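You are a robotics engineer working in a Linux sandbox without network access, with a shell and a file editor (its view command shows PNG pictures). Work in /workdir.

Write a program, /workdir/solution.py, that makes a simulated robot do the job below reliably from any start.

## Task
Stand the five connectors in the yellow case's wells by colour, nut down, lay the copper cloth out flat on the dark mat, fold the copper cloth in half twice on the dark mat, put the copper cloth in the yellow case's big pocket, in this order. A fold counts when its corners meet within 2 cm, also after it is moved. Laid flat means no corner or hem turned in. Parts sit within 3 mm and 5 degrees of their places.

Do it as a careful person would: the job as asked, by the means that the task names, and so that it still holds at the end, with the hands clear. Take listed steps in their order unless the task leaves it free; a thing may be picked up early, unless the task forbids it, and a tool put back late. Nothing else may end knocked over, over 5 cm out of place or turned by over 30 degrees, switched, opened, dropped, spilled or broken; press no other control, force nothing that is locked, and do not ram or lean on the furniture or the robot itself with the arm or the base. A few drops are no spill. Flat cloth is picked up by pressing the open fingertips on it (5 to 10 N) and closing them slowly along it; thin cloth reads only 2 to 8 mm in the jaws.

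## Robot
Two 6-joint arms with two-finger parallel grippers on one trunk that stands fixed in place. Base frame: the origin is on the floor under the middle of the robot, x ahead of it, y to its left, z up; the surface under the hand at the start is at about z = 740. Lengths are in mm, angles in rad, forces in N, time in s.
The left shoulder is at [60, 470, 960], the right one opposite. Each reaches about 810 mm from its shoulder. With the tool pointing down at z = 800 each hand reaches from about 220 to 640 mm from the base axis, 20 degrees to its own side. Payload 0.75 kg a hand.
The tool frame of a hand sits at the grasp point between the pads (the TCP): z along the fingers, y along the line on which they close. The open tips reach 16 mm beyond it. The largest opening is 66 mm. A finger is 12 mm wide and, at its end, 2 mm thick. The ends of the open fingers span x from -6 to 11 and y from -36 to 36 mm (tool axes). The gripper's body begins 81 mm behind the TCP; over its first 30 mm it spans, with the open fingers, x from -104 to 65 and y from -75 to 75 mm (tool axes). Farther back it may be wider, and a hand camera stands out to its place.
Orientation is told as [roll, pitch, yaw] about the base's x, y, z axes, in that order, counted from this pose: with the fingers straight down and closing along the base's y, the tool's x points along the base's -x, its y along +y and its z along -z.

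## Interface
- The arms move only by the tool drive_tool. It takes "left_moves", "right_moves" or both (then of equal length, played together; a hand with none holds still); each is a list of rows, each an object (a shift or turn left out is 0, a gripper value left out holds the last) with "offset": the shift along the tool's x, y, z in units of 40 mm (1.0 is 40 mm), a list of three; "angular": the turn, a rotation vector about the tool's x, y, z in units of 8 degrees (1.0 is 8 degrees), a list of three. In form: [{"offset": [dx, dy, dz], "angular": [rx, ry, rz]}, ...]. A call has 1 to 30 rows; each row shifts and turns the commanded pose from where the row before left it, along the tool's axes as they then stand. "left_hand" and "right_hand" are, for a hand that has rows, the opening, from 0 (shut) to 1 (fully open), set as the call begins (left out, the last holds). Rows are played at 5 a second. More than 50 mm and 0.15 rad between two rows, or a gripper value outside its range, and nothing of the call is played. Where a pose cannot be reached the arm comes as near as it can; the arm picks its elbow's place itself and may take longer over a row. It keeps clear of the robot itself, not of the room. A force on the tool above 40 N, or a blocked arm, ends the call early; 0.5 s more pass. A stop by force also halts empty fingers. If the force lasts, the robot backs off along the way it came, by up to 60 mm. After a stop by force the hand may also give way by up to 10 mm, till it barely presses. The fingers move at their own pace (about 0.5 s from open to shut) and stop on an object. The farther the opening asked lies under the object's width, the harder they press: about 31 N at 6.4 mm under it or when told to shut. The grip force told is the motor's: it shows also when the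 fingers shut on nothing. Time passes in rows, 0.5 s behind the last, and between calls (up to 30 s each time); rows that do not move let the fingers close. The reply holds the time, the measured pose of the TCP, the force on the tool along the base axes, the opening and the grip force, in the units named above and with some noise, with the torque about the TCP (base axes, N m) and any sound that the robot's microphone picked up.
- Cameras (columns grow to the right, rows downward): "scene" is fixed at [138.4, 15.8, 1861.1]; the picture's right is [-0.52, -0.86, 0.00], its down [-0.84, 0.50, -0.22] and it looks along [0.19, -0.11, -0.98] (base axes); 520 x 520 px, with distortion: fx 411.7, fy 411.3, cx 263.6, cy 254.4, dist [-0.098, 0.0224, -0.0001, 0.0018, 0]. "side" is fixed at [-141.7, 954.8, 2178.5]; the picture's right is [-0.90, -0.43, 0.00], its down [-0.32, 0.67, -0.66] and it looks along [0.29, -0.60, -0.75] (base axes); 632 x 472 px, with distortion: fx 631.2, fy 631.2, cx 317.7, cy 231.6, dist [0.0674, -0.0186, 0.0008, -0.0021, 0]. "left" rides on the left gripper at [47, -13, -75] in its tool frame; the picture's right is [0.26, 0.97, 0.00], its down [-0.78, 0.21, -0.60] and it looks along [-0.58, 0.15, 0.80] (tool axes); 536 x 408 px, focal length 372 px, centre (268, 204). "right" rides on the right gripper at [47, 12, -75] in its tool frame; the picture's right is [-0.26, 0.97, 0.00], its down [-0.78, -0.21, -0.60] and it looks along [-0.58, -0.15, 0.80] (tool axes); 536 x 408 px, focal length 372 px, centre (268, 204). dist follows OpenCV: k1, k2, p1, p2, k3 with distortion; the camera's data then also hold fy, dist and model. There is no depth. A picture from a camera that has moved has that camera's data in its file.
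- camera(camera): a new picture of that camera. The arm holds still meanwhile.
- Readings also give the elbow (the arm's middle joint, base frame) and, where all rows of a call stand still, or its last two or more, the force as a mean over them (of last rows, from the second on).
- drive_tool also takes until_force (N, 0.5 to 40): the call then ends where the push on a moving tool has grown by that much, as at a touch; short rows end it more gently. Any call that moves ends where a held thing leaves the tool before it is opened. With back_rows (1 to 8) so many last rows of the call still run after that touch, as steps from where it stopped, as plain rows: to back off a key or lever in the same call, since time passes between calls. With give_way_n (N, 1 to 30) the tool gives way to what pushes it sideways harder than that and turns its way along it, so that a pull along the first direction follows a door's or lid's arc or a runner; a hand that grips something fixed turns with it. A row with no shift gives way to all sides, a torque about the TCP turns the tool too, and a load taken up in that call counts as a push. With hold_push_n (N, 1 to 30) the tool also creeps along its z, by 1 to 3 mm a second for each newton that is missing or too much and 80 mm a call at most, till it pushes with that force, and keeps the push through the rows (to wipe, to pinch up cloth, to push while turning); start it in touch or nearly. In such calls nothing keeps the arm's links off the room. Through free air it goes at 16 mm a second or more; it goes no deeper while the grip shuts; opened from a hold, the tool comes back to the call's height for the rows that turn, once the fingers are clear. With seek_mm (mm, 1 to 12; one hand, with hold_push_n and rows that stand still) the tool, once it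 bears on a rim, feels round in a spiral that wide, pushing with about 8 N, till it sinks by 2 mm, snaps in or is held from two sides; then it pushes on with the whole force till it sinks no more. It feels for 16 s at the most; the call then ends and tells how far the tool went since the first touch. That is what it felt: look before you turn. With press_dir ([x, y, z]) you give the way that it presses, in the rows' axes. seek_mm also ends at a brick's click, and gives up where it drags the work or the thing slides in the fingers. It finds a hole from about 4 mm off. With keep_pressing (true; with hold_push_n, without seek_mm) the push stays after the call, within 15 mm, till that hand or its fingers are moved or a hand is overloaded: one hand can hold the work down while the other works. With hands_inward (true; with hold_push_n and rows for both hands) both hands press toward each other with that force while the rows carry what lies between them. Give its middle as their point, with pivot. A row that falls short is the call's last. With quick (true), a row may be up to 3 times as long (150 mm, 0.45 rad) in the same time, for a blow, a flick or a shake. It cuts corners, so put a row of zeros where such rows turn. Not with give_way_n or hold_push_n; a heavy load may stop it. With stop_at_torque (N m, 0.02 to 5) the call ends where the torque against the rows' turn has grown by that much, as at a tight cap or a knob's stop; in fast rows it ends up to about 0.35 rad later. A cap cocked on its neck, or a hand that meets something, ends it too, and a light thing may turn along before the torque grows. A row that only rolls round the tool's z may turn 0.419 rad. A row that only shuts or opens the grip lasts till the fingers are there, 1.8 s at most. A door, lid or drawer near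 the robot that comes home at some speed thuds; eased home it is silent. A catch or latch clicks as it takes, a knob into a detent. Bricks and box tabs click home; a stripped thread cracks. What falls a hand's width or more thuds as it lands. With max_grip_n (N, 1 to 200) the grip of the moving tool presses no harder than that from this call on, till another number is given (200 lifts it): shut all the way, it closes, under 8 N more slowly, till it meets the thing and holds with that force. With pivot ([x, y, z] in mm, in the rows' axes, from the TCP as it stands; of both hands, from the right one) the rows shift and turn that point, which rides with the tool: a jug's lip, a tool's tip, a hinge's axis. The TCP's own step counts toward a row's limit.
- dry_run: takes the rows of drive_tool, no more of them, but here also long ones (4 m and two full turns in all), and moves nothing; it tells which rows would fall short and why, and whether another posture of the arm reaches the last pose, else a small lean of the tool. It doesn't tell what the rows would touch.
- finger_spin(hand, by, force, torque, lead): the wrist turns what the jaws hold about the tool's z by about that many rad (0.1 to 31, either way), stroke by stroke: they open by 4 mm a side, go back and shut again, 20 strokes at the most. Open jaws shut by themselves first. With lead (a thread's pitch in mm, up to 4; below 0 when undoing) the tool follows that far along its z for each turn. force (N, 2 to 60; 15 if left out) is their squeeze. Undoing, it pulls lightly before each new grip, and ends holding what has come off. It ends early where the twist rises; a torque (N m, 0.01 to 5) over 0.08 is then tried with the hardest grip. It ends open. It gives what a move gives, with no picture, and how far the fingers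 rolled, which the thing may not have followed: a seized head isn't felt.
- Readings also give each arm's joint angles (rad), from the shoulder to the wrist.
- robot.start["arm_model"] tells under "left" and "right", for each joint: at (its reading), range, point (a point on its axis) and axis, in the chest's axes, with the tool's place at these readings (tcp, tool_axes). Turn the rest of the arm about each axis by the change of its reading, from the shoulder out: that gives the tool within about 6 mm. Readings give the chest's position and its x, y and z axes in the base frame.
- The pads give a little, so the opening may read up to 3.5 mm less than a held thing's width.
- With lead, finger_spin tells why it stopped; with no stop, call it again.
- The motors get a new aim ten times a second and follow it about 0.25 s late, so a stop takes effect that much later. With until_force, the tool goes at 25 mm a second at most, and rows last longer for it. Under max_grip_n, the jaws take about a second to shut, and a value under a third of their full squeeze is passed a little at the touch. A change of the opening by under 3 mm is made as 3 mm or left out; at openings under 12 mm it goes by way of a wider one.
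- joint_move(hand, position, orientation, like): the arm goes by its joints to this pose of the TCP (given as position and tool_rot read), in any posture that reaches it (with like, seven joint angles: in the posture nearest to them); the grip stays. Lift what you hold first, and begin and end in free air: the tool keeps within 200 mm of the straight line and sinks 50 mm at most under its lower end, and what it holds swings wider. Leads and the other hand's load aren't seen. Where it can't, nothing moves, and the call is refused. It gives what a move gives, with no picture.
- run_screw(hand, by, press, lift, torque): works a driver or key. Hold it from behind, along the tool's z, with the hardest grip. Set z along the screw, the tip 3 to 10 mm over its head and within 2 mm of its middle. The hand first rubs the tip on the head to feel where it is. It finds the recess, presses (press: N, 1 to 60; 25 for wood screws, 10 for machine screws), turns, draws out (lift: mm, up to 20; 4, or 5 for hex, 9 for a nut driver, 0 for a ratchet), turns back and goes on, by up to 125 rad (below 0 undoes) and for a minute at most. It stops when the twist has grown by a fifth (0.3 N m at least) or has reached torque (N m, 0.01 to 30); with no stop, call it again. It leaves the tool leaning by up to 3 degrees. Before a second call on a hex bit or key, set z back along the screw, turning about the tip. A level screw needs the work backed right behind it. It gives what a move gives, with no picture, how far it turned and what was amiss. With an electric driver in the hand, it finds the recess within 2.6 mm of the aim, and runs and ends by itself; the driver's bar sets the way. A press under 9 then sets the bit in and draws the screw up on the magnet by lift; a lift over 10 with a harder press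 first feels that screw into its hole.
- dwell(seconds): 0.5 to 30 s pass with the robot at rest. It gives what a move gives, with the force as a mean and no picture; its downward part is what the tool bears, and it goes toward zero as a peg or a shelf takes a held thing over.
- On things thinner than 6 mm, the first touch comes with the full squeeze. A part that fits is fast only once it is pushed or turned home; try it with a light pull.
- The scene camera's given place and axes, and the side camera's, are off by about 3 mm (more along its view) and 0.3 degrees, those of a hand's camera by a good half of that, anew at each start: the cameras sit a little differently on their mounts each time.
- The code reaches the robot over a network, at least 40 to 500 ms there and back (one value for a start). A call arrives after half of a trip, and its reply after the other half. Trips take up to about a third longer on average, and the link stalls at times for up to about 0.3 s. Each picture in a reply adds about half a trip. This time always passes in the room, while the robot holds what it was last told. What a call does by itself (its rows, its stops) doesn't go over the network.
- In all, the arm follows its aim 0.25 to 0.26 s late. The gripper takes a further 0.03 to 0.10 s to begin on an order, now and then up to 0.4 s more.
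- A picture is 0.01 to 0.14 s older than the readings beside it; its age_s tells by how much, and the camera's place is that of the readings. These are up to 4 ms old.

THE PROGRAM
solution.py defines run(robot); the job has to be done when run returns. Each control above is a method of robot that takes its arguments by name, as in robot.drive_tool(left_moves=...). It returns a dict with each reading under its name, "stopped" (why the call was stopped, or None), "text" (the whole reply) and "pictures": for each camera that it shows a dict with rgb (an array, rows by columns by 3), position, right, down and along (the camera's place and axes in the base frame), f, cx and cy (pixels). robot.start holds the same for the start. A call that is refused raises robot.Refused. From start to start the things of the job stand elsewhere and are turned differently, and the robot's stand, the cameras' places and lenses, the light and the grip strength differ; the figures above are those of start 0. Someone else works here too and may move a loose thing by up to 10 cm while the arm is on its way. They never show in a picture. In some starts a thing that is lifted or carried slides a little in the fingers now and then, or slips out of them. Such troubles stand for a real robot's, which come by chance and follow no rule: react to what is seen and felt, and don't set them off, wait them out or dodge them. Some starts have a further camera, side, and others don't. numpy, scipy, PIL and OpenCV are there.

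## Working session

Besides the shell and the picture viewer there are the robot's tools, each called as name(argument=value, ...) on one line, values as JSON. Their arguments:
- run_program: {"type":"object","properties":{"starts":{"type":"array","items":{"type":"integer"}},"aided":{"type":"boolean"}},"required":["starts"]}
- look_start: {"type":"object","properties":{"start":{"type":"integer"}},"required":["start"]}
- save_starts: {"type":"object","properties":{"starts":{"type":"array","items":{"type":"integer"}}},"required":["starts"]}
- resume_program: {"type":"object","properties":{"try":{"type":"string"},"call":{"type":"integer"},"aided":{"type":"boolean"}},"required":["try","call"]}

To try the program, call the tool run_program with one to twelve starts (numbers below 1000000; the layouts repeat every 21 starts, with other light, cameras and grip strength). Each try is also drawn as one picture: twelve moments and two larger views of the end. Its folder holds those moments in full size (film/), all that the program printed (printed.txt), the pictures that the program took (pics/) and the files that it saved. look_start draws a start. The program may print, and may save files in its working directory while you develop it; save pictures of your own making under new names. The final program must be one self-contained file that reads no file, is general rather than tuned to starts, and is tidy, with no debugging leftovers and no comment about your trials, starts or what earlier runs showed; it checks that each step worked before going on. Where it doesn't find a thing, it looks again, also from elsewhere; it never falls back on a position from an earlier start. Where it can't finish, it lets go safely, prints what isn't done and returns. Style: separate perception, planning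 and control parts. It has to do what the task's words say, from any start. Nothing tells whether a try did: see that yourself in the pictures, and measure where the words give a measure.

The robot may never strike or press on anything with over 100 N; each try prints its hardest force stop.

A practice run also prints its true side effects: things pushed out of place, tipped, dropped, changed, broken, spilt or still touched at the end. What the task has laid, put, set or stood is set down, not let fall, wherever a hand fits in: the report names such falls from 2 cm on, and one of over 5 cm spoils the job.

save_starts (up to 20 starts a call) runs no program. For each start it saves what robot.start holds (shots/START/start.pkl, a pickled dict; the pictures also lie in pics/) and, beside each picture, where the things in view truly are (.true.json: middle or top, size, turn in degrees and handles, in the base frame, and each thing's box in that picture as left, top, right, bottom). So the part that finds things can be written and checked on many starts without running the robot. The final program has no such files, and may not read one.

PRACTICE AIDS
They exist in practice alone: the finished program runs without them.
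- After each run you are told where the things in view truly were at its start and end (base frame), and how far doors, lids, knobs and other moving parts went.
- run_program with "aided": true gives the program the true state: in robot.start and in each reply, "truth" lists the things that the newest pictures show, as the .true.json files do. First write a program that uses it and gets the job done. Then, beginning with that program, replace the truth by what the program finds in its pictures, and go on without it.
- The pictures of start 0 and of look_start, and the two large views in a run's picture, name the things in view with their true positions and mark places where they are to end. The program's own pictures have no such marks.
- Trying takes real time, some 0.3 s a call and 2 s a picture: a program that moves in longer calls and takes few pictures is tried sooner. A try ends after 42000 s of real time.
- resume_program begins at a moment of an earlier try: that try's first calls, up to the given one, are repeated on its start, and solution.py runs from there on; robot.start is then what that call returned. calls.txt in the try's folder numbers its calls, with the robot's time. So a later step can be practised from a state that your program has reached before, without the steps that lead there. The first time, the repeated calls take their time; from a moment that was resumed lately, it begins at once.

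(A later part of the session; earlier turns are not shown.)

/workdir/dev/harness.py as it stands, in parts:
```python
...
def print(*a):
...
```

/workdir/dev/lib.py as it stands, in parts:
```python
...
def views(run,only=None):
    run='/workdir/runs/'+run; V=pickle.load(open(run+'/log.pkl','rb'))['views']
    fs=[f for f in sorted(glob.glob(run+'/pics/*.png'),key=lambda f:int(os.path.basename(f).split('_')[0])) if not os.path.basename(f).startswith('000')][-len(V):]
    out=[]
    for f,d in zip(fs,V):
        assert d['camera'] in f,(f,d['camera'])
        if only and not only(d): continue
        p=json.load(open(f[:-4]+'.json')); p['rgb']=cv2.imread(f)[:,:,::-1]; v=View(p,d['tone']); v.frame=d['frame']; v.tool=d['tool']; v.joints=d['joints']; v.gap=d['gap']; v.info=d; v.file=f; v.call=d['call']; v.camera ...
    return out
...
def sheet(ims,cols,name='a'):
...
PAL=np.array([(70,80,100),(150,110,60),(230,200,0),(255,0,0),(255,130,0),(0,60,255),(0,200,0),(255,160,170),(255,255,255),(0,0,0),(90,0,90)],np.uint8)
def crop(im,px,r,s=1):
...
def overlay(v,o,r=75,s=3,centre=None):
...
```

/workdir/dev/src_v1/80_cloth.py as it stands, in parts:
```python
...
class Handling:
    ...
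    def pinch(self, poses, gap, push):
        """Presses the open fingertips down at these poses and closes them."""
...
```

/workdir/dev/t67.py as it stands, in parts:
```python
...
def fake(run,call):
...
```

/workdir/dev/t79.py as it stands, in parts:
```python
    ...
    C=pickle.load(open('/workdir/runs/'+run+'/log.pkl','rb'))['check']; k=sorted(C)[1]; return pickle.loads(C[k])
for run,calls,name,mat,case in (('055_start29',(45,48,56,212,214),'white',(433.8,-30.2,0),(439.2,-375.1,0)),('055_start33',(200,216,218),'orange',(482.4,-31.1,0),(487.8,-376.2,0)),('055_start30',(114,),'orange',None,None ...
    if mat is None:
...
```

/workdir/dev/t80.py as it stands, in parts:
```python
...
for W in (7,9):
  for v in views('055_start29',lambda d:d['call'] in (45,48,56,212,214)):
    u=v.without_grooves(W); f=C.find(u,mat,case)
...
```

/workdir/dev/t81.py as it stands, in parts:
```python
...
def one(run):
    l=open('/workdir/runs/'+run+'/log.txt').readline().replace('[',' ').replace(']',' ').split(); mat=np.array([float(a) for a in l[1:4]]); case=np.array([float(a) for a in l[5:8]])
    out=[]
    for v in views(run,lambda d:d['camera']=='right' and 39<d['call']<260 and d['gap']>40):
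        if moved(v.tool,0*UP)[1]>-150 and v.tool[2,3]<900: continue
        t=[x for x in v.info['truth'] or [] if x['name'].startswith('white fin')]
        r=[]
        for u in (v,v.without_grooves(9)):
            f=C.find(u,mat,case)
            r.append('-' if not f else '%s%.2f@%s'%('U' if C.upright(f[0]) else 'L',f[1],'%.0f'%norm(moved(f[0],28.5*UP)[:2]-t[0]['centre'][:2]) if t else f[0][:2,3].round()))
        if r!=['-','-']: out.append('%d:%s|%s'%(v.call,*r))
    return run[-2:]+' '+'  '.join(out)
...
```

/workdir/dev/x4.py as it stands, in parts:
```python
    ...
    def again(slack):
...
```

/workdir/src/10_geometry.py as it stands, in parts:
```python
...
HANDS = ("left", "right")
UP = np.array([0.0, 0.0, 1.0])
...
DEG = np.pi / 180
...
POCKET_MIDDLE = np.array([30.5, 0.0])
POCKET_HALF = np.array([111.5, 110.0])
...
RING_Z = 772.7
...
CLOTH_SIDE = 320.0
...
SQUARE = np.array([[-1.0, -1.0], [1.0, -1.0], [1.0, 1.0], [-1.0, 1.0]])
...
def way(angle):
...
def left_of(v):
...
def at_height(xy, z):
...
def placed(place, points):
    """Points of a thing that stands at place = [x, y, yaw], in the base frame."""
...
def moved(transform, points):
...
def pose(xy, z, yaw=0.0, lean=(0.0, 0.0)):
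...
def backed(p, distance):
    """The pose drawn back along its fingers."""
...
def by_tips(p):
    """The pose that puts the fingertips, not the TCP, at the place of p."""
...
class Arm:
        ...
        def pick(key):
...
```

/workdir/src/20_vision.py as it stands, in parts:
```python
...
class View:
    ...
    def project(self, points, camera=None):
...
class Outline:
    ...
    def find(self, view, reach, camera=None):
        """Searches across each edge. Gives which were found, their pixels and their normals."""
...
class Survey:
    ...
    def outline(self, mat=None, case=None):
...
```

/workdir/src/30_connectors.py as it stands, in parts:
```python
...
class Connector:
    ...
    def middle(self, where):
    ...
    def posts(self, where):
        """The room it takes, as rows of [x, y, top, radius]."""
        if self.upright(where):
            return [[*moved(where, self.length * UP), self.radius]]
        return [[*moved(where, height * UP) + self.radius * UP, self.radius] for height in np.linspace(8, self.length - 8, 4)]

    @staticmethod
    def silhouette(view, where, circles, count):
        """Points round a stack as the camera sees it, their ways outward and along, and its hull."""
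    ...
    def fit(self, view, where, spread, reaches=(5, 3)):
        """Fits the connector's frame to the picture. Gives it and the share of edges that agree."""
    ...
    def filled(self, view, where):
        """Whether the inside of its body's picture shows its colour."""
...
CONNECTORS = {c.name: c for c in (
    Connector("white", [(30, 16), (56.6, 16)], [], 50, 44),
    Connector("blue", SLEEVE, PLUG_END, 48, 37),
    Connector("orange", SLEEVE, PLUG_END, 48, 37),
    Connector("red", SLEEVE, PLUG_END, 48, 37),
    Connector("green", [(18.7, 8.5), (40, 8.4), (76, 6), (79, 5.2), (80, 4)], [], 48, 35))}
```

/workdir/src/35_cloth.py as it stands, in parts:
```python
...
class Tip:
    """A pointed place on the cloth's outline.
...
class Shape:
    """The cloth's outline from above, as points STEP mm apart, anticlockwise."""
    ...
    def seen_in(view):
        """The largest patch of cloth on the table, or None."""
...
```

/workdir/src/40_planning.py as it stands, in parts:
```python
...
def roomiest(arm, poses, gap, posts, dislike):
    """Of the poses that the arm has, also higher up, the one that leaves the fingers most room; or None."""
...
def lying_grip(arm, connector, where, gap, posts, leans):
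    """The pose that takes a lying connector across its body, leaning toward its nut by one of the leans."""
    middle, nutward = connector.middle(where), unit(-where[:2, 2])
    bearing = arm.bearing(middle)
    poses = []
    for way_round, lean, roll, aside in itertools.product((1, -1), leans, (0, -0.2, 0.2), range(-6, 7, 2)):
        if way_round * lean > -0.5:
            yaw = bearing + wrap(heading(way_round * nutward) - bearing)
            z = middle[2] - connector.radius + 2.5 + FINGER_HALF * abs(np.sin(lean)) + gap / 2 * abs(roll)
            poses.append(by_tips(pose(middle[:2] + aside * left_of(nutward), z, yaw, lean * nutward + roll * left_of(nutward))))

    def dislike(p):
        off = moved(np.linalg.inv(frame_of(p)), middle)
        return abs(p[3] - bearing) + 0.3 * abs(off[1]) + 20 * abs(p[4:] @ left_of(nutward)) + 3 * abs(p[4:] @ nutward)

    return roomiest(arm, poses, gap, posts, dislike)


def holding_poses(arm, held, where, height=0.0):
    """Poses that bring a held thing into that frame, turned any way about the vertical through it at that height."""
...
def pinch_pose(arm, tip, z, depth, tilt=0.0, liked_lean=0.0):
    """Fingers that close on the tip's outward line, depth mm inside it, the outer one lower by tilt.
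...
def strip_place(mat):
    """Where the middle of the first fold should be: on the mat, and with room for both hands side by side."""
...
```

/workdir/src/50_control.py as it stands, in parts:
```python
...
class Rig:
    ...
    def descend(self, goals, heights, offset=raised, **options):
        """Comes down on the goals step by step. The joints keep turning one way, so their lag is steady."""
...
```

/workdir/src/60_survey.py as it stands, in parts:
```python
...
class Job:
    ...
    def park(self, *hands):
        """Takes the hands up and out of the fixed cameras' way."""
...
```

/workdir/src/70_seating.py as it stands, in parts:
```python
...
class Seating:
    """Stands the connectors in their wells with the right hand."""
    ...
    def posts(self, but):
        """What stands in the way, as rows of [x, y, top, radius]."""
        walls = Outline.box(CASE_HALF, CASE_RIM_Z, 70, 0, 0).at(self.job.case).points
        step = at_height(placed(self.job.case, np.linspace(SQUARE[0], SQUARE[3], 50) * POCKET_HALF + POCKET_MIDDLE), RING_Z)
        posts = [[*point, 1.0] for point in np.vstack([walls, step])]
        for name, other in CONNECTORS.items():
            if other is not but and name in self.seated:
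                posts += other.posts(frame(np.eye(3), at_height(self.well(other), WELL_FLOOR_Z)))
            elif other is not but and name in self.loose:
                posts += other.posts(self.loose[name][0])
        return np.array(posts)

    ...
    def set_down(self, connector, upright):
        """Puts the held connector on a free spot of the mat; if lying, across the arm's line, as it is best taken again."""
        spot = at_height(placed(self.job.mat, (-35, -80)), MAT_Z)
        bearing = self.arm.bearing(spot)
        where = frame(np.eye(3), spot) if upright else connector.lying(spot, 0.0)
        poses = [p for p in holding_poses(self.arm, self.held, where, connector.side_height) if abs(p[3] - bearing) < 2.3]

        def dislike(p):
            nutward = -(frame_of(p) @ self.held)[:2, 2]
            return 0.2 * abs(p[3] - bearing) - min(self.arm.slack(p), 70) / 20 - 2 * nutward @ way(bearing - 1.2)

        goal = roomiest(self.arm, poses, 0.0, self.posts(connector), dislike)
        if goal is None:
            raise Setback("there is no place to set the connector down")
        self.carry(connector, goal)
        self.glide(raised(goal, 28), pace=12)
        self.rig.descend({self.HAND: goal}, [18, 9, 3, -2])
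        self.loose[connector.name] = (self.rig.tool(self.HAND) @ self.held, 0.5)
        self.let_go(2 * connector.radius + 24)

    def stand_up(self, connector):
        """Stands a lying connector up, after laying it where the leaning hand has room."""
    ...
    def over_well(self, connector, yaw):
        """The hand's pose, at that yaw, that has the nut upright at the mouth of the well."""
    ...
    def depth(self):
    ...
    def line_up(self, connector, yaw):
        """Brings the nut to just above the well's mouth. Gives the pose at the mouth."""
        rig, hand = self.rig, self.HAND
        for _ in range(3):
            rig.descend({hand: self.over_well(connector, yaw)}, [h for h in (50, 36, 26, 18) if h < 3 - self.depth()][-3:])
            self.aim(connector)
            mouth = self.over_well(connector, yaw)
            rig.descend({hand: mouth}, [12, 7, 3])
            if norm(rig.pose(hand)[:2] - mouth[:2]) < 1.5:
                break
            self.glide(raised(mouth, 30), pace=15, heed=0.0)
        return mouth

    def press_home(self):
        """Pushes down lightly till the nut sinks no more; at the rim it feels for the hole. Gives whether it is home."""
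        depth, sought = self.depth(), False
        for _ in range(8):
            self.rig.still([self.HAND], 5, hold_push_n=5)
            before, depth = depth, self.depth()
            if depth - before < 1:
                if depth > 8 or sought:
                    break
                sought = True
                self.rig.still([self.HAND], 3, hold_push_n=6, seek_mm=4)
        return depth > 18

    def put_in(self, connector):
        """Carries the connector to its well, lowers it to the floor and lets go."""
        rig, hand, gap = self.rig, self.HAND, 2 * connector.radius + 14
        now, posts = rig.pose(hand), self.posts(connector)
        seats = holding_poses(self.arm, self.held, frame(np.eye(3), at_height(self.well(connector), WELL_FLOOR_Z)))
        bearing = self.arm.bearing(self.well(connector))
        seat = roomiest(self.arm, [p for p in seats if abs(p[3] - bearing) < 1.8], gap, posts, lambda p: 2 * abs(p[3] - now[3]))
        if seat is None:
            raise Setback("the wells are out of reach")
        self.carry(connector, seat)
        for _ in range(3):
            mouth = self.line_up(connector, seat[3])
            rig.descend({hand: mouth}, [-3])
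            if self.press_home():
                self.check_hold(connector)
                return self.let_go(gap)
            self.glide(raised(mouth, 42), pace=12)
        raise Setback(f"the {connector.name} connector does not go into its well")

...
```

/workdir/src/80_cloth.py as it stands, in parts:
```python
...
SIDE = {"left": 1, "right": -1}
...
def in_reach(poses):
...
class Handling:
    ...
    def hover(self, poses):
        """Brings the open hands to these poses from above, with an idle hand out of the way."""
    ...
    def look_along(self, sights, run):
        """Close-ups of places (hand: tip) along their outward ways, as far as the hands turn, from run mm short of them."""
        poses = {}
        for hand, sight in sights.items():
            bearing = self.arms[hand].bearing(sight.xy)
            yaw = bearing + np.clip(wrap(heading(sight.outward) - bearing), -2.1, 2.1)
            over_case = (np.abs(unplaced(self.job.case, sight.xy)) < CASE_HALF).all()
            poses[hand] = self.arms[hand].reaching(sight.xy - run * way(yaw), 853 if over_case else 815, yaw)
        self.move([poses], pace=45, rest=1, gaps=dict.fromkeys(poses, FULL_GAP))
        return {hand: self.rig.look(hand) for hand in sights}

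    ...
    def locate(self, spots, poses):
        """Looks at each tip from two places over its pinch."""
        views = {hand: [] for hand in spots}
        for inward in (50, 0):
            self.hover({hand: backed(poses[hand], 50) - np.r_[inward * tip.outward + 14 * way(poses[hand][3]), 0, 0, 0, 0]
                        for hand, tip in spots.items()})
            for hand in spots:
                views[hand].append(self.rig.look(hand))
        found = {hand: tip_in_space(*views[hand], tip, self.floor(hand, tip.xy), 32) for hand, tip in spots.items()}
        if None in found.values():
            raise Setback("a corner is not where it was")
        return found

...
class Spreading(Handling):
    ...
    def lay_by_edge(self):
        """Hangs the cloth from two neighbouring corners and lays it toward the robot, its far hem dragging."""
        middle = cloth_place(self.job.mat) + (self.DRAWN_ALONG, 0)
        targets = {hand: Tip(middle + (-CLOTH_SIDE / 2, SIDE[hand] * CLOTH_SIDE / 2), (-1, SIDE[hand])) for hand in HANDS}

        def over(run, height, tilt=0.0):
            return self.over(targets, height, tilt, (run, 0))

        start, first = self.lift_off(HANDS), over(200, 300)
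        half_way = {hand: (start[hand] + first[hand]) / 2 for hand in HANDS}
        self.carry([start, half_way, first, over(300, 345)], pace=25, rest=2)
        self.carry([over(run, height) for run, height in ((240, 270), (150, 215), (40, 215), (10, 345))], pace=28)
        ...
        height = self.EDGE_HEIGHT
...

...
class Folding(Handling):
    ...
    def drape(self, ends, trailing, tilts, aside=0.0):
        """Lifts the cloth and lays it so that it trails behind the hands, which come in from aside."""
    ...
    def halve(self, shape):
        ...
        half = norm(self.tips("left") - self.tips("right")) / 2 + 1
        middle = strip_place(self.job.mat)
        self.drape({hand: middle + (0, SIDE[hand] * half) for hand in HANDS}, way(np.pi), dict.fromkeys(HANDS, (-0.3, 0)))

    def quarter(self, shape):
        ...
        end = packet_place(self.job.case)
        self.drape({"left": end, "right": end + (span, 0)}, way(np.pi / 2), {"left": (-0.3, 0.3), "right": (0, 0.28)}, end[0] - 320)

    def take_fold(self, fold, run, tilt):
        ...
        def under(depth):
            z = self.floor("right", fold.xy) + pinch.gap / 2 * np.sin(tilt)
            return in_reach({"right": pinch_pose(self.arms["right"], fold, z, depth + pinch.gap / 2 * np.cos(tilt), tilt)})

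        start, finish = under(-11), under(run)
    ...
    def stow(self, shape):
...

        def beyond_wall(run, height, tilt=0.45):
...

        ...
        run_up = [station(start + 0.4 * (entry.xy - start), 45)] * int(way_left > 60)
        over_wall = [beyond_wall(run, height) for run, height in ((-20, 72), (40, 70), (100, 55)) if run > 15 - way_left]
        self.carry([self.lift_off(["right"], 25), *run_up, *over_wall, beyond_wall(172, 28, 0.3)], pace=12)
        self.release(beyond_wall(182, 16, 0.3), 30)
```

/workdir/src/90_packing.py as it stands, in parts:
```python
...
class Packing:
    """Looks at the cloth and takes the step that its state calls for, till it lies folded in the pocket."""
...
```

```bash
cd /workdir; python3 - <<'E'
def edit(p,*pairs):
    s=open(p).read()
    for a,b in pairs:
        assert s.count(a)==1,(p,a,s.count(a)); s=s.replace(a,b)
    open(p,'w').write(s)
edit('src/30_connectors.py',('''        return [[*moved(where, height * UP) + self.radius * UP, self.radius] for height in np.linspace(8, self.length - 8, 4)]
''','''        heights = np.linspace(8, self.length - 8, 4)
        return [[*moved(where, height * UP) + self.radius * UP, self.radius] for height in heights]
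'''))
edit('src/40_planning.py',('''            poses.append(by_tips(pose(middle[:2] + aside * left_of(nutward), z, yaw, lean * nutward + roll * left_of(nutward))))
''','''            across = left_of(nutward)
            poses.append(by_tips(pose(middle[:2] + aside * across, z, yaw, lean * nutward + roll * across)))
'''))
edit('src/70_seating.py',('''        step = at_height(placed(self.job.case, np.linspace(SQUARE[0], SQUARE[3], 50) * POCKET_HALF + POCKET_MIDDLE), RING_Z)
''','''        pocket_edge = np.linspace(SQUARE[0], SQUARE[3], 50) * POCKET_HALF + POCKET_MIDDLE
        step = at_height(placed(self.job.case, pocket_edge), RING_Z)
'''),('''"""Puts the held connector on a free spot of the mat; if lying, across the arm's line, as it is best taken again."""''','''"""Puts the held connector on a free spot of the mat; if lying, across the arm's line, to be taken again."""'''),
('''        poses = [p for p in holding_poses(self.arm, self.held, where, connector.side_height) if abs(p[3] - bearing) < 2.3]
''','''        poses = holding_poses(self.arm, self.held, where, connector.side_height)
        poses = [p for p in poses if abs(p[3] - bearing) < 2.3]
'''),('''            rig.descend({hand: self.over_well(connector, yaw)}, [h for h in (50, 36, 26, 18) if h < 3 - self.depth()][-3:])
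''','''            heights = [height for height in (50, 36, 26, 18) if height < 3 - self.depth()]
            rig.descend({hand: self.over_well(connector, yaw)}, heights[-3:])
'''),('''"""Pushes down lightly till the nut sinks no more; at the rim it feels for the hole. Gives whether it is home."""''','''"""Pushes lightly till the nut sinks no more; at the rim it feels for the hole. Gives whether it is home."""'''),
('''        seat = roomiest(self.arm, [p for p in seats if abs(p[3] - bearing) < 1.8], gap, posts, lambda p: 2 * abs(p[3] - now[3]))
''','''        seats = [p for p in seats if abs(p[3] - bearing) < 1.8]
        seat = roomiest(self.arm, seats, gap, posts, lambda p: 2 * abs(p[3] - now[3]))
'''))
edit('src/80_cloth.py',('''"""Close-ups of places (hand: tip) along their outward ways, as far as the hands turn, from run mm short of them."""''','''"""Close-ups of places (hand: tip) along their outward ways, if the hands turn so, from run mm short of them."""'''),
('''            self.hover({hand: backed(poses[hand], 50) - np.r_[inward * tip.outward + 14 * way(poses[hand][3]), 0, 0, 0, 0]
                        for hand, tip in spots.items()})
''','''            shifts = {hand: inward * tip.outward + 14 * way(poses[hand][3]) for hand, tip in spots.items()}
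            self.hover({hand: backed(poses[hand], 50) - np.r_[shift, 0, 0, 0, 0] for hand, shift in shifts.items()})
'''),('''        targets = {hand: Tip(middle + (-CLOTH_SIDE / 2, SIDE[hand] * CLOTH_SIDE / 2), (-1, SIDE[hand])) for hand in HANDS}
''','''        diagonals = {hand: np.array([-1, SIDE[hand]]) for hand in HANDS}
        targets = {hand: Tip(middle + diagonal * CLOTH_SIDE / 2, diagonal) for hand, diagonal in diagonals.items()}
'''),('''        middle = strip_place(self.job.mat)
        self.drape({hand: middle + (0, SIDE[hand] * half) for hand in HANDS}, way(np.pi), dict.fromkeys(HANDS, (-0.3, 0)))
''','''        ends = {hand: strip_place(self.job.mat) + (0, SIDE[hand] * half) for hand in HANDS}
        self.drape(ends, way(np.pi), dict.fromkeys(HANDS, (-0.3, 0)))
'''),('''        self.drape({"left": end, "right": end + (span, 0)}, way(np.pi / 2), {"left": (-0.3, 0.3), "right": (0, 0.28)}, end[0] - 320)
''','''        ends, tilts = {"left": end, "right": end + (span, 0)}, {"left": (-0.3, 0.3), "right": (0, 0.28)}
        self.drape(ends, way(np.pi / 2), tilts, end[0] - 320)
'''),('''            return in_reach({"right": pinch_pose(self.arms["right"], fold, z, depth + pinch.gap / 2 * np.cos(tilt), tilt)})
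''','''            middle = depth + pinch.gap / 2 * np.cos(tilt)
            return in_reach({"right": pinch_pose(self.arms["right"], fold, z, middle, tilt)})
'''),('''        over_wall = [beyond_wall(run, height) for run, height in ((-20, 72), (40, 70), (100, 55)) if run > 15 - way_left]
''','''        steps = (-20, 72), (40, 70), (100, 55)
        over_wall = [beyond_wall(run, height) for run, height in steps if run > 15 - way_left]
'''))
E
cd dev; python3 lint.py | tail -2; cat > t82.py <<'E'
# whole-flow dry run with a kinematic stand-in and saved pictures
from t67 import *
import lib
for run in ['060_start85','060_start87','060_start90']:
    V=views(run); sc=[v for v in V if v.camera=='scene']; S=[(v,Shape.seen_in(v)) for v in sc]; S=[(v,s) for v,s in S if s]
    flat=[s for v,s in S if s.share>.95][-1]; pk=[(v,s) for v,s in S if .22<s.share<.3 and v.call>150]; strip=[s for v,s in S if .45<s.share<.55][-1]
    job,rows=fake(run,pk[0][0].call); close=[v for v in V if v.camera=='left'][-1]
    job.rig.look=lambda c:close; job.find_landmarks=lambda:job.park(*HANDS); lib.hem_near=lambda v,h,z:h; lib.lies_at=lambda *a:False
    lib.tip_in_space=lambda a,b,t,z,s:t; lib.tip_near=lambda v,t,z,s:t
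    bl=iter([6,2,10,3, 8,2,3,3, 6,2,10,3, 2,2,2,2]+[1]*99); lib.bluntness=lambda *a:np.float64(next(bl))
    sp=iter([5,9,25,20,12,18, 20,20, 5,5,12,12,12]+[5]*99)
    class St:
        def __init__(s,v,c,z): s.spread=np.float64(next(sp)); s.offset=np.array([-s.spread,1.]); s.top=c.xy
    lib.Stack=St
    job.rig.robot.Refused=KeyError
    P=Packing(job); print('=====',run,job.mat[:2].round())
    def shape():
        job.park(*[h for h in HANDS if h not in job.held]); n=P.history[-1].__name__ if P.history else 'smooth'
        return {'smooth':flat,'lay_again':flat,'open_out':flat,'halve':strip,'quarter':pk[0][1],'square_up':pk[1][1],'draw_top':pk[1][1],'stow':pk[-1][1],'fetch':flat}[n]
    P.spreading.shape=shape
    print(P.run())
E
python3 t82.py; python3 t40.py S L 2>&1 | tail -62
```

```text
attrs? set()
long lines 0 of 2601
===== 060_start85 [432. -28.]
  316 s: corners cut off by 3.0, 2.0, 6.0, 10.0 mm
  316 s: smooth: the cloth covers 102% of its size
  316 s: corners cut off by 3.0, 2.0, 8.0, 3.0 mm
  316 s: lay_again: the cloth covers 102% of its size
  316 s: corners cut off by 3.0, 2.0, 6.0, 10.0 mm
  316 s: smooth: the cloth covers 102% of its size
  316 s: corners cut off by 2.0, 2.0, 2.0, 2.0 mm
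  316 s: halve: the cloth covers 102% of its size
  316 s: fetch: the cloth covers 52% of its size
  316 s: corners cut off by 1.0, 1.0, 1.0, 1.0 mm
  316 s: halve: the cloth covers 102% of its size
  316 s: fetch: the cloth covers 52% of its size
  316 s: corners cut off by 1.0, 1.0, 1.0, 1.0 mm
  316 s: halve: the cloth covers 102% of its size
  316 s: fetch: the cloth covers 52% of its size
  316 s: corners cut off by 1.0, 1.0, 1.0, 1.0 mm
  316 s: halve: the cloth covers 102% of its size
  316 s: fetch: the cloth covers 52% of its size
  316 s: corners cut off by 1.0, 1.0, 1.0, 1.0 mm
  316 s: halve: the cloth covers 102% of its size
  316 s: fetch: the cloth covers 52% of its size
  316 s: corners cut off by 1.0, 1.0, 1.0, 1.0 mm
  316 s: halve: the cloth covers 102% of its size
  316 s: fetch: the cloth covers 52% of its size
  316 s: corners cut off by 1.0, 1.0, 1.0, 1.0 mm
  316 s: halve: the cloth covers 102% of its size
  316 s: fetch: the cloth covers 52% of its size
  316 s: corners cut off by 1.0, 1.0, 1.0, 1.0 mm
  316 s: halve: the cloth covers 102% of its size
  316 s: fetch: the cloth covers 52% of its size
  316 s: corners cut off by 1.0, 1.0, 1.0, 1.0 mm
  316 s: halve: the cloth covers 102% of its size
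  316 s: fetch: the cloth covers 52% of its size
  316 s: corners cut off by 1.0, 1.0, 1.0, 1.0 mm
  316 s: halve: the cloth covers 102% of its size
  316 s: fetch: the cloth covers 52% of its size
  316 s: corners cut off by 1.0, 1.0, 1.0, 1.0 mm
  316 s: halve: the cloth covers 102% of its size
  316 s: fetch: the cloth covers 52% of its size
  316 s: corners cut off by 1.0, 1.0, 1.0, 1.0 mm
  316 s: halve: the cloth covers 102% of its size
  316 s: fetch: the cloth covers 52% of its size
  316 s: corners cut off by 1.0, 1.0, 1.0, 1.0 mm
  316 s: halve: the cloth covers 102% of its size
  316 s: fetch: the cloth covers 52% of its size
  316 s: corners cut off by 1.0, 1.0, 1.0, 1.0 mm
  316 s: halve: the cloth covers 102% of its size
  316 s: fetch: the cloth covers 52% of its size
  316 s: corners cut off by 1.0, 1.0, 1.0, 1.0 mm
  316 s: halve: the cloth covers 102% of its size
  316 s: fetch: the cloth covers 52% of its size
  316 s: corners cut off by 1.0, 1.0, 1.0, 1.0 mm
  316 s: halve: the cloth covers 102% of its size
  316 s: fetch: the cloth covers 52% of its size
  316 s: corners cut off by 1.0, 1.0, 1.0, 1.0 mm
  316 s: halve: the cloth covers 102% of its size
  316 s: fetch: the cloth covers 52% of its size
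  316 s: corners cut off by 1.0, 1.0, 1.0, 1.0 mm
  316 s: halve: the cloth covers 102% of its size
  316 s: fetch: the cloth covers 52% of its size
  316 s: corners cut off by 1.0, 1.0, 1.0, 1.0 mm
  316 s: halve: the cloth covers 102% of its size
  316 s: fetch: the cloth covers 52% of its size
  316 s: corners cut off by 1.0, 1.0, 1.0, 1.0 mm
  316 s: halve: the cloth covers 102% of its size
  316 s: fetch: the cloth covers 52% of its size
  316 s: corners cut off by 1.0, 1.0, 1.0, 1.0 mm
  316 s: halve: the cloth covers 102% of its size
  316 s: fetch: the cloth covers 52% of its size
  316 s: corners cut off by 1.0, 1.0, 1.0, 1.0 mm
  316 s: halve: the cloth covers 102% of its size
  316 s: fetch: the cloth covers 52% of its size
  316 s: corners cut off by 1.0, 1.0, 1.0, 1.0 mm
  316 s: halve: the cloth covers 102% of its size
  316 s: fetch: the cloth covers 52% of its size
  316 s: corners cut off by 1.0, 1.0, 1.0, 1.0 mm
  316 s: halve: the cloth covers 102% of its size
  316 s: fetch: the cloth covers 52% of its size
  316 s: corners cut off by 1.0, 1.0, 1.0, 1.0 mm
  316 s: halve: the cloth covers 102% of its size
  316 s: fetch: the cloth covers 52% of its size
(0, [792, 792, 824, 824, 824]) bad 0 jump 9
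(1, [792, 792, 792, 792, 824]) bad 0 jump 8
(2, [792, 792, 814, 824, 824]) bad 0 jump 11
(3, [792, 792, 792, 792, 824]) bad 0 jump 13
(4, [792, 792, 792, 824, 824]) bad 0 jump 10
(5, [792, 792, 814, 824, 824]) bad 0 jump 15
(6, [792, 792, 824, 792, 824]) bad 0 jump 14
(7, [792, 792, 814, 824, 824]) bad 0 jump 13
(8, [792, 792, 792, 824, 824]) bad 0 jump 9
(9, [792, 792, 792, 824, 824]) bad 0 jump 12
(10, [814, 792, 824, 824, 824]) bad 0 jump 10
(11, [792, 792, 824, 824, 824]) bad 0 jump 9
(12, [792, 792, 824, 792, 824]) bad 0 jump 9
(13, [792, 792, 824, 792, 824]) bad 0 jump 10
(14, [792, 792, 824, 792, 824]) bad 0 jump 10
(15, [792, 792, 824, 824, 824]) bad 0 jump 8
(16, [792, 792, 814, 792, 824]) bad 0 jump 13
(17, [792, 792, 814, 824, 824]) bad 0 jump 15
(18, [792, 792, 824, 824, 824]) bad 0 jump 9
(19, [792, 792, 792, 792, 824]) bad 0 jump 11
(20, [792, 838, 824, 824, 824]) bad 0 jump 11
('white', [330.0, -233.0], -128, 2, ([395.0, -110.0, 740.0], [0.0, -0.0, 1.0])) bad 0 jump 25
('blue', [474.0, -513.0], -28, 2, ([445.0, -160.0, 740.0], [0.0, 0.0, 1.0])) bad 0 jump 34
('orange', [448.0, -378.0], 18, 2, ([445.0, -60.0, 740.0], [-0.0, -0.0, 1.0])) bad 0 jump 28
('red', [226.0, -304.0], 14, 2, ([395.0, -110.0, 740.0], [-0.0, -0.0, 1.0])) bad 0 jump 28
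('green', [341.0, -341.0], -71, 2, ([445.0, -160.0, 740.0], [0.0, 0.0, 1.0])) bad 0 jump 14
('white', [368.0, -477.0], -35, 2, ([445.0, -60.0, 740.0], [0.0, -0.0, 1.0])) bad 0 jump 30
('blue', [264.0, -481.0], 90, 2, ([395.0, -110.0, 740.0], [-0.0, 0.0, 1.0])) bad 0 jump 17
('orange', [330.0, -450.0], 173, 2, ([445.0, -160.0, 740.0], [-0.0, 0.0, 1.0])) bad 0 jump 10
('red', [477.0, -264.0], 15, 2, ([445.0, -60.0, 740.0], [-0.0, -0.0, 1.0])) bad 0 jump 28
('green', [280.0, -517.0], 169, 2, ([395.0, -110.0, 740.0], [-0.0, 0.0, 1.0])) bad 0 jump 10
('white', [381.0, -583.0], 44, 2, ([445.0, -160.0, 740.0], [-0.0, 0.0, 1.0])) bad 0 jump 32
('blue', [437.0, -304.0], 150, 3, ([445.0, -60.0, 740.0], [-0.0, 0.0, 1.0])) bad 0 jump 28
('orange', [229.0, -385.0], -15, 2, ([395.0, -110.0, 740.0], [-0.0, 0.0, 1.0])) bad 0 jump 28
('red', [283.0, -394.0], 127, 2, ([445.0, -160.0, 740.0], [0.0, -0.0, 1.0])) bad 0 jump 16
('green', [397.0, -431.0], 122, 2, ([445.0, -60.0, 740.0], [-0.0, -0.0, 1.0])) bad 0 jump 12
('white', [330.0, -391.0], 91, 2, ([395.0, -110.0, 740.0], [0.0, 0.0, 1.0])) bad 0 jump 32
('blue', [302.0, -330.0], 66, 2, ([445.0, -160.0, 740.0], [0.0, 0.0, 1.0])) bad 0 jump 32
('orange', [439.0, -456.0], 109, 3, ([445.0, -60.0, 740.0], [0.0, -0.0, 1.0])) bad 0 jump 28
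('red', [261.0, -546.0], 128, 2, ([395.0, -110.0, 740.0], [-0.0, 0.0, 1.0])) bad 0 jump 9
('green', [455.0, -309.0], -10, 2, ([445.0, -160.0, 740.0], [0.0, -0.0, 1.0])) bad 0 jump 29
('white', [329.0, -522.0], 52, 2, ([445.0, -60.0, 740.0], [-0.0, -0.0, 1.0])) bad 0 jump 28
('blue', [375.0, -274.0], -78, 2, ([395.0, -110.0, 740.0], [-0.0, 0.0, 1.0])) bad 0 jump 16
('orange', [316.0, -395.0], 110, 2, ([445.0, -160.0, 740.0], [-0.0, -0.0, 1.0])) bad 0 jump 28
('red', [477.0, -471.0], -6, 2, ([445.0, -60.0, 740.0], [0.0, -0.0, 1.0])) bad 0 jump 33
('green', [412.0, -423.0], 32, 2, ([395.0, -110.0, 740.0], [-0.0, 0.0, 1.0])) bad 0 jump 30
('white', [275.0, -383.0], 151, 2, ([445.0, -160.0, 740.0], [-0.0, -0.0, 1.0])) bad 0 jump 15
('blue', [448.0, -206.0], 58, 2, ([445.0, -60.0, 740.0], [-0.0, -0.0, 1.0])) bad 0 jump 28
('orange', [273.0, -298.0], -104, 2, ([395.0, -110.0, 740.0], [0.0, -0.0, 1.0])) bad 0 jump 18
('red', [449.0, -602.0], 117, 2, ([445.0, -160.0, 740.0], [-0.0, 0.0, 1.0])) bad 0 jump 12
('green', [305.0, -390.0], -66, 3, ([445.0, -60.0, 740.0], [0.0, -0.0, 1.0])) bad 0 jump 28
('white', [369.0, -511.0], -37, 2, ([395.0, -110.0, 740.0], [-0.0, 0.0, 1.0])) bad 0 jump 30
('blue', [271.0, -531.0], -28, 2, ([445.0, -160.0, 740.0], [-0.0, 0.0, 1.0])) bad 0 jump 30
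('orange', [293.0, -297.0], -43, 3, ([445.0, -60.0, 740.0], [-0.0, -0.0, 1.0])) bad 0 jump 28
('red', [376.0, -340.0], -25, 2, ([395.0, -110.0, 740.0], [0.0, 0.0, 1.0])) bad 0 jump 28
('green', [456.0, -397.0], 112, 2, ([445.0, -160.0, 740.0], [-0.0, -0.0, 1.0])) bad 0 jump 17
('white', [343.0, -329.0], -109, 2, ([445.0, -60.0, 740.0], [0.0, -0.0, 1.0])) bad 0 jump 12
('blue', [434.0, -487.0], -87, 2, ([395.0, -110.0, 740.0], [-0.0, 0.0, 1.0])) bad 0 jump 32
('orange', [286.0, -532.0], 95, 2, ([445.0, -160.0, 740.0], [-0.0, 0.0, 1.0])) bad 0 jump 14
('red', [420.0, -479.0], -45, 2, ([445.0, -60.0, 740.0], [-0.0, -0.0, 1.0])) bad 0 jump 28
('green', [310.0, -336.0], -16, 2, ([395.0, -110.0, 740.0], [-0.0, -0.0, 1.0])) bad 0 jump 28Traceback (most recent call last):
  File "/workdir/dev/t82.py", line 21, in <module>
    print(P.run())
          ~~~~~^^
  File "<string>", line 2571, in run
  File "<string>", line 2552, in step_onward
  File "<string>", line 2537, in step_for_square
  File "<string>", line 2252, in look_at_corners
  File "/workdir/dev/t82.py", line 10, in <lambda>
    bl=iter([6,2,10,3, 8,2,3,3, 6,2,10,3, 2,2,2,2]+[1]*99); lib.bluntness=lambda *a:np.float64(next(bl))
                                                                                               ~~~~^^^^
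StopIteration
```

```bash
cd /workdir/dev; sed -i 's/strip=\[s for v,s in S if .45<s.share<.55\]\[-1\]/strip=[s for v,s in S if .45<s.share<.55]; print([(lib.side_lengths(s.frame()).round(),lib.measures(s,160,320,13)) for s in strip]); strip=[s for s in strip if lib.measures(s,160,320,13)]\n    if not strip: continue\n    strip=strip[-1]/; s/\[1\]\*99)/[1]*999)/' t82.py; sed -i "s/'060_start85','060_start87','060_start90'/'060_start85','060_start87','060_start89','060_start90'/" t82.py; python3 t82.py 2>&1 | awk '/=====/{n=0} {if(n++<42)print}'
```

```text
[(array([225., 410., 269., 101.]), np.False_), (array([168., 323., 165., 336.]), np.True_), (array([279., 164., 337., 362.]), np.False_), (array([267., 420., 301.,  91.]), np.False_)]
===== 060_start85 [432. -28.]
  316 s: corners cut off by 3.0, 2.0, 6.0, 10.0 mm
  316 s: smooth: the cloth covers 102% of its size
  316 s: corners cut off by 3.0, 2.0, 8.0, 3.0 mm
  316 s: lay_again: the cloth covers 102% of its size
  316 s: corners cut off by 3.0, 2.0, 6.0, 10.0 mm
  316 s: smooth: the cloth covers 102% of its size
  316 s: corners cut off by 2.0, 2.0, 2.0, 2.0 mm
  316 s: halve: the cloth covers 102% of its size
  316 s: corners 5.0 and 9.0 mm apart
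  316 s: quarter: the cloth covers 53% of its size
  316 s: square_up: the cloth covers 26% of its size
  316 s: corners 25.0 mm apart, the top one off by [25. -1.]
  316 s: draw_top: the cloth covers 27% of its size
  316 s: corners 20.0 mm apart, the top one off by [20. -1.]
  316 s: draw_top: the cloth covers 27% of its size
  316 s: corners 12.0 mm apart, the top one off by [12. -1.]
  316 s: stow: the cloth covers 27% of its size
  316 s: corners 18.0 mm apart, the top one off by [18. -1.]
  316 s: fetch: the cloth covers 23% of its size
  316 s: corners cut off by 1.0, 1.0, 1.0, 1.0 mm
  316 s: halve: the cloth covers 102% of its size
  316 s: corners 20.0 and 20.0 mm apart
  316 s: fetch: the cloth covers 53% of its size
  316 s: corners cut off by 1.0, 1.0, 1.0, 1.0 mm
  316 s: halve: the cloth covers 102% of its size
  316 s: corners 5.0 and 5.0 mm apart
  316 s: quarter: the cloth covers 53% of its size
  316 s: square_up: the cloth covers 26% of its size
  316 s: corners 12.0 mm apart, the top one off by [12. -1.]
  316 s: draw_top: the cloth covers 27% of its size
  316 s: corners 12.0 mm apart, the top one off by [12. -1.]
  316 s: stow: the cloth covers 27% of its size
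  316 s: corners 12.0 mm apart, the top one off by [12. -1.]
[]
[(array([195., 339., 180., 312.]), np.False_), (array([168., 319., 168., 333.]), np.True_)]
===== 060_start87 [482. -79.]
  422 s: corners cut off by 3.0, 2.0, 6.0, 10.0 mm
  422 s: smooth: the cloth covers 103% of its size
  422 s: corners cut off by 3.0, 2.0, 8.0, 3.0 mm
  422 s: lay_again: the cloth covers 103% of its size
  422 s: corners cut off by 3.0, 2.0, 6.0, 10.0 mm
  422 s: smooth: the cloth covers 103% of its size
  422 s: corners cut off by 2.0, 2.0, 2.0, 2.0 mm
  422 s: halve: the cloth covers 103% of its size
  422 s: corners 5.0 and 9.0 mm apart
  422 s: quarter: the cloth covers 53% of its size
  422 s: square_up: the cloth covers 27% of its size
  422 s: corners 25.0 mm apart, the top one off by [25. -1.]
  422 s: draw_top: the cloth covers 26% of its size
  422 s: corners 20.0 mm apart, the top one off by [20. -1.]
  422 s: draw_top: the cloth covers 26% of its size
  422 s: corners 12.0 mm apart, the top one off by [12. -1.]
  422 s: stow: the cloth covers 26% of its size
  422 s: corners 18.0 mm apart, the top one off by [18. -1.]
  422 s: fetch: the cloth covers 23% of its size
  422 s: corners cut off by 1.0, 1.0, 1.0, 1.0 mm
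  422 s: halve: the cloth covers 103% of its size
  422 s: corners 20.0 and 20.0 mm apart
  422 s: fetch: the cloth covers 53% of its size
  422 s: corners cut off by 1.0, 1.0, 1.0, 1.0 mm
  422 s: halve: the cloth covers 103% of its size
  422 s: corners 5.0 and 5.0 mm apart
  422 s: quarter: the cloth covers 53% of its size
  422 s: square_up: the cloth covers 27% of its size
  422 s: corners 12.0 mm apart, the top one off by [12. -1.]
  422 s: draw_top: the cloth covers 26% of its size
  422 s: corners 12.0 mm apart, the top one off by [12. -1.]
  422 s: stow: the cloth covers 26% of its size
  422 s: corners 12.0 mm apart, the top one off by [12. -1.]
[]
[(array([213., 376., 272., 132.]), np.False_), (array([168., 325., 166., 332.]), np.True_)]
===== 060_start89 [427. -32.]
  344 s: corners cut off by 3.0, 2.0, 6.0, 10.0 mm
  344 s: smooth: the cloth covers 104% of its size
  344 s: corners cut off by 3.0, 2.0, 8.0, 3.0 mm
  344 s: lay_again: the cloth covers 104% of its size
  344 s: corners cut off by 3.0, 2.0, 6.0, 10.0 mm
  344 s: smooth: the cloth covers 104% of its size
  344 s: corners cut off by 2.0, 2.0, 2.0, 2.0 mm
  344 s: halve: the cloth covers 104% of its size
  344 s: corners 5.0 and 9.0 mm apart
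  344 s: quarter: the cloth covers 53% of its size
  344 s: fetch: the cloth covers 23% of its size
  344 s: corners cut off by 1.0, 1.0, 1.0, 1.0 mm
  344 s: halve: the cloth covers 104% of its size
  344 s: corners 25.0 and 20.0 mm apart
  344 s: fetch: the cloth covers 53% of its size
  344 s: corners cut off by 1.0, 1.0, 1.0, 1.0 mm
  344 s: halve: the cloth covers 104% of its size
  344 s: corners 12.0 and 18.0 mm apart
  344 s: fetch: the cloth covers 53% of its size
  344 s: corners cut off by 1.0, 1.0, 1.0, 1.0 mm
  344 s: halve: the cloth covers 104% of its size
  344 s: corners 20.0 and 20.0 mm apart
  344 s: fetch: the cloth covers 53% of its size
  344 s: corners cut off by 1.0, 1.0, 1.0, 1.0 mm
  344 s: halve: the cloth covers 104% of its size
  344 s: corners 5.0 and 5.0 mm apart
  344 s: quarter: the cloth covers 53% of its size
  344 s: fetch: the cloth covers 23% of its size
  344 s: corners cut off by 1.0, 1.0, 1.0, 1.0 mm
  344 s: halve: the cloth covers 104% of its size
  344 s: corners 12.0 and 12.0 mm apart
  344 s: quarter: the cloth covers 53% of its size
  344 s: fetch: the cloth covers 23% of its size
  344 s: corners cut off by 1.0, 1.0, 1.0, 1.0 mm
  344 s: halve: the cloth covers 104% of its size
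  344 s: corners 12.0 and 5.0 mm apart
  344 s: quarter: the cloth covers 53% of its size
  344 s: fetch: the cloth covers 23% of its size
  344 s: corners cut off by 1.0, 1.0, 1.0, 1.0 mm
  344 s: halve: the cloth covers 104% of its size
  344 s: corners 5.0 and 5.0 mm apart
===== 060_start90 [429. -31.]
  349 s: corners cut off by 3.0, 2.0, 6.0, 10.0 mm
  349 s: smooth: the cloth covers 104% of its size
  349 s: corners cut off by 3.0, 2.0, 8.0, 3.0 mm
  349 s: lay_again: the cloth covers 104% of its size
  349 s: corners cut off by 3.0, 2.0, 6.0, 10.0 mm
  349 s: smooth: the cloth covers 104% of its size
  349 s: corners cut off by 2.0, 2.0, 2.0, 2.0 mm
  349 s: halve: the cloth covers 104% of its size
  349 s: corners 5.0 and 9.0 mm apart
  349 s: quarter: the cloth covers 53% of its size
  349 s: square_up: the cloth covers 27% of its size
  349 s: corners 25.0 mm apart, the top one off by [25. -1.]
  349 s: draw_top: the cloth covers 27% of its size
  349 s: corners 20.0 mm apart, the top one off by [20. -1.]
  349 s: draw_top: the cloth covers 27% of its size
  349 s: corners 12.0 mm apart, the top one off by [12. -1.]
  349 s: stow: the cloth covers 27% of its size
  349 s: corners 18.0 mm apart, the top one off by [18. -1.]
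  349 s: fetch: the cloth covers 23% of its size
  349 s: corners cut off by 1.0, 1.0, 1.0, 1.0 mm
  349 s: halve: the cloth covers 104% of its size
  349 s: corners 20.0 and 20.0 mm apart
  349 s: fetch: the cloth covers 53% of its size
  349 s: corners cut off by 1.0, 1.0, 1.0, 1.0 mm
  349 s: halve: the cloth covers 104% of its size
  349 s: corners 5.0 and 5.0 mm apart
  349 s: quarter: the cloth covers 53% of its size
  349 s: square_up: the cloth covers 27% of its size
  349 s: corners 12.0 mm apart, the top one off by [12. -1.]
  349 s: draw_top: the cloth covers 27% of its size
  349 s: corners 12.0 mm apart, the top one off by [12. -1.]
  349 s: stow: the cloth covers 27% of its size
  349 s: corners 12.0 mm apart, the top one off by [12. -1.]
[]
```

```bash
cd /workdir/dev; cat > t83.py <<'E'
from t67 import *
import lib
def land(run):
    l=open('/workdir/runs/'+run+'/log.txt').readline().replace('[',' ').replace(']',' ').split(); return np.array([float(a) for a in l[1:4]]),np.array([float(a) for a in l[5:8]])
for run,c0,c,k in (('055_start30',111,114,'orange'),('055_start33',216,218,'orange'),('055_start29',212,214,'white')):
    mat,case=land(run); V=views(run,lambda d:d['camera']=='right' and c0-3<=d['call']<=c); C=CONNECTORS[k]
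    w=[C.find(v,mat,case) for v in V[:-1]]; w=[x for x in w if x][-1][0]
    f=C.find(V[-1],mat,case,w); print(run,w[:3,3].round(),f and (f[0][:3,3].round(),f[1]))
# flow of Seating.run with saved pictures
run='055_start29'; V=views(run,lambda d:d['camera']=='right' and d['call']>39); by={v.call:v for v in V}
job,rows=fake(run,39); job.rig.robot.Refused=KeyError; job.find_landmarks=lambda:job.park(*HANDS)
seq=iter([41,43,45,48,54,56]+[212,214,214,214]*30); job.rig.look=lambda c:by[next(seq)]
S=Seating(job); S.MOST_STEPS=4; S.LOOKOUTS=S.LOOKOUTS[:2]
print(S.run(),{k:v[0][:3,3].round() for k,v in S.loose.items()})
S.loose={'white':CONNECTORS['white'].find(by[214],job.mat,job.case)}; job.rig.look=lambda c:by[214]; job.rig.gap=lambda h:30.
g=S.go_over
def go(p,**k): print('  over',p[:3].round(),(p[3:]/DEG).round()); g(p,**k)
S.go_over=go
S.stand_up(CONNECTORS['white']); print(S.loose['white'][0].round(2))
w=S.loose['white']; S.spot=lambda c:w[0]; S.stand_up(CONNECTORS['white']); print(S.loose['white'][0].round(2))
E
python3 t83.py; ls ../runs | tail -3; ls ../runs/064_start120/pics | head -5
```

```text
055_start30 [ 228. -365.  740.] None
055_start33 [ 484. -125.  750.] (array([ 482., -127.,  751.]), np.float64(0.75))
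055_start29 [ 245. -599.  751.] (array([ 245., -599.,  752.]), np.float64(0.8275862068965517))
   76 s: seat white
   76 s: the white connector is not where it was
   76 s: seat blue
   76 s: the blue connector is not where it was
   76 s: stand_up white
   76 s: the white connector is not in the fingers
['blue', 'green', 'orange', 'red', 'white'] {'white': array([ 245., -599.,  752.])}
  over [ 261. -506.  865.] [-96.  -1. -11.]
[[   0.      0.26   -0.97  438.96]
 [  -0.      0.97    0.26 -119.58]
 [   1.     -0.      0.    756.  ]
 [   0.      0.      0.      1.  ]]
  over [288. -79. 817.] [-15.  45. -12.]
[[   0.82    0.57   -0.    396.46]
 [  -0.57    0.82    0.   -108.19]
 [  -0.      0.      1.    740.  ]
 [   0.      0.      0.      1.  ]]
064_start129
064_start130
064_start131
000_left.json
000_left.png
000_right.json
000_right.png
000_scene.json
```

```bash
cd /workdir/dev; cat > t84.py <<'E'
from lib import *
def land(run):
    l=open('/workdir/runs/'+run+'/log.txt').readline().replace('[',' ').replace(']',' ').split(); return np.array([float(a) for a in l[1:4]]),np.array([float(a) for a in l[5:8]])
run='055_start30'; mat,case=land(run); V=views(run,lambda d:d['camera']=='right' and 108<=d['call']<=114); C=CONNECTORS['orange']
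w=C.find(V[0],mat,case); print([v.call for v in V],w[1]); w=w[0]; ims=[]
for v in V:
    f=C.fit(v,w,C.STANDING); print(f[1],f[0][:3,3],C.filled(v,w),[t['centre'] for t in v.info['truth'] if t['name'].startswith('orange')])
    rim = C.silhouette(v, w, C.body, 24)[0]; inner = rim.mean(0) + np.linspace(0.2, 0.85, 5)[:, None, None] * (rim - rim.mean(0)); px=v.project(moved(w,inner)); print(np.bincount(v.pick(v.labels,px,10).ravel(),minlength=11))
    ims+=[overlay(v,C.outline(v,w).moved(w),60,3),crop(PAL[v.labels],np.rint(v.project(moved(w,40*UP)))-.5,60,3)]
sheet(ims,4)
E
python3 t84.py
```

```text
Traceback (most recent call last):
  File "/workdir/dev/t84.py", line 5, in <module>
    w=C.find(V[0],mat,case); print([v.call for v in V],w[1]); w=w[0]; ims=[]
                                                       ~^^^
TypeError: 'NoneType' object is not subscriptable
```

View /workdir/pics/a.png

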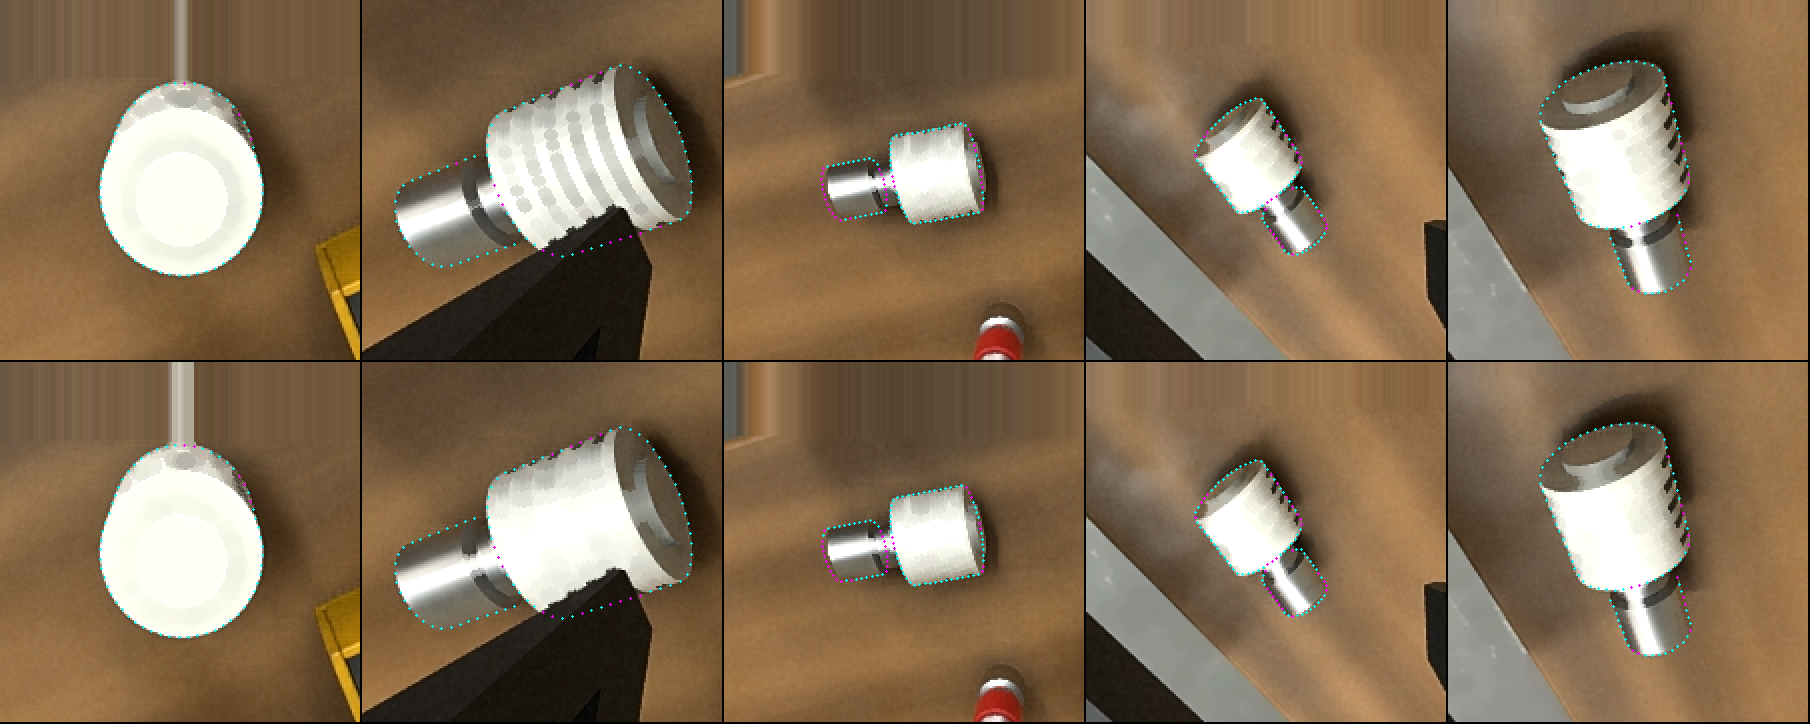

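```bash
cd /workdir/dev; sed -i 's/^w=C.find(V\[0\],mat,case);/w=[x for x in (C.find(v,mat,case) for v in V) if x][-1]; V=V[-2:];/' t84.py; python3 t84.py
```

```text
[111, 114] 0.9135802469135802
0.9259259259259259 [ 227.83 -365.47  740.  ] True [[230.0, -367.0, 768.0]]
[100   6   0   0  10   0   0   2   2   0   0]
0.0 [ 227.84 -365.46  740.  ] False [[230.0, -367.0, 768.0]]
[71  4  0  0  7  0  0  4 34  0  0]
```

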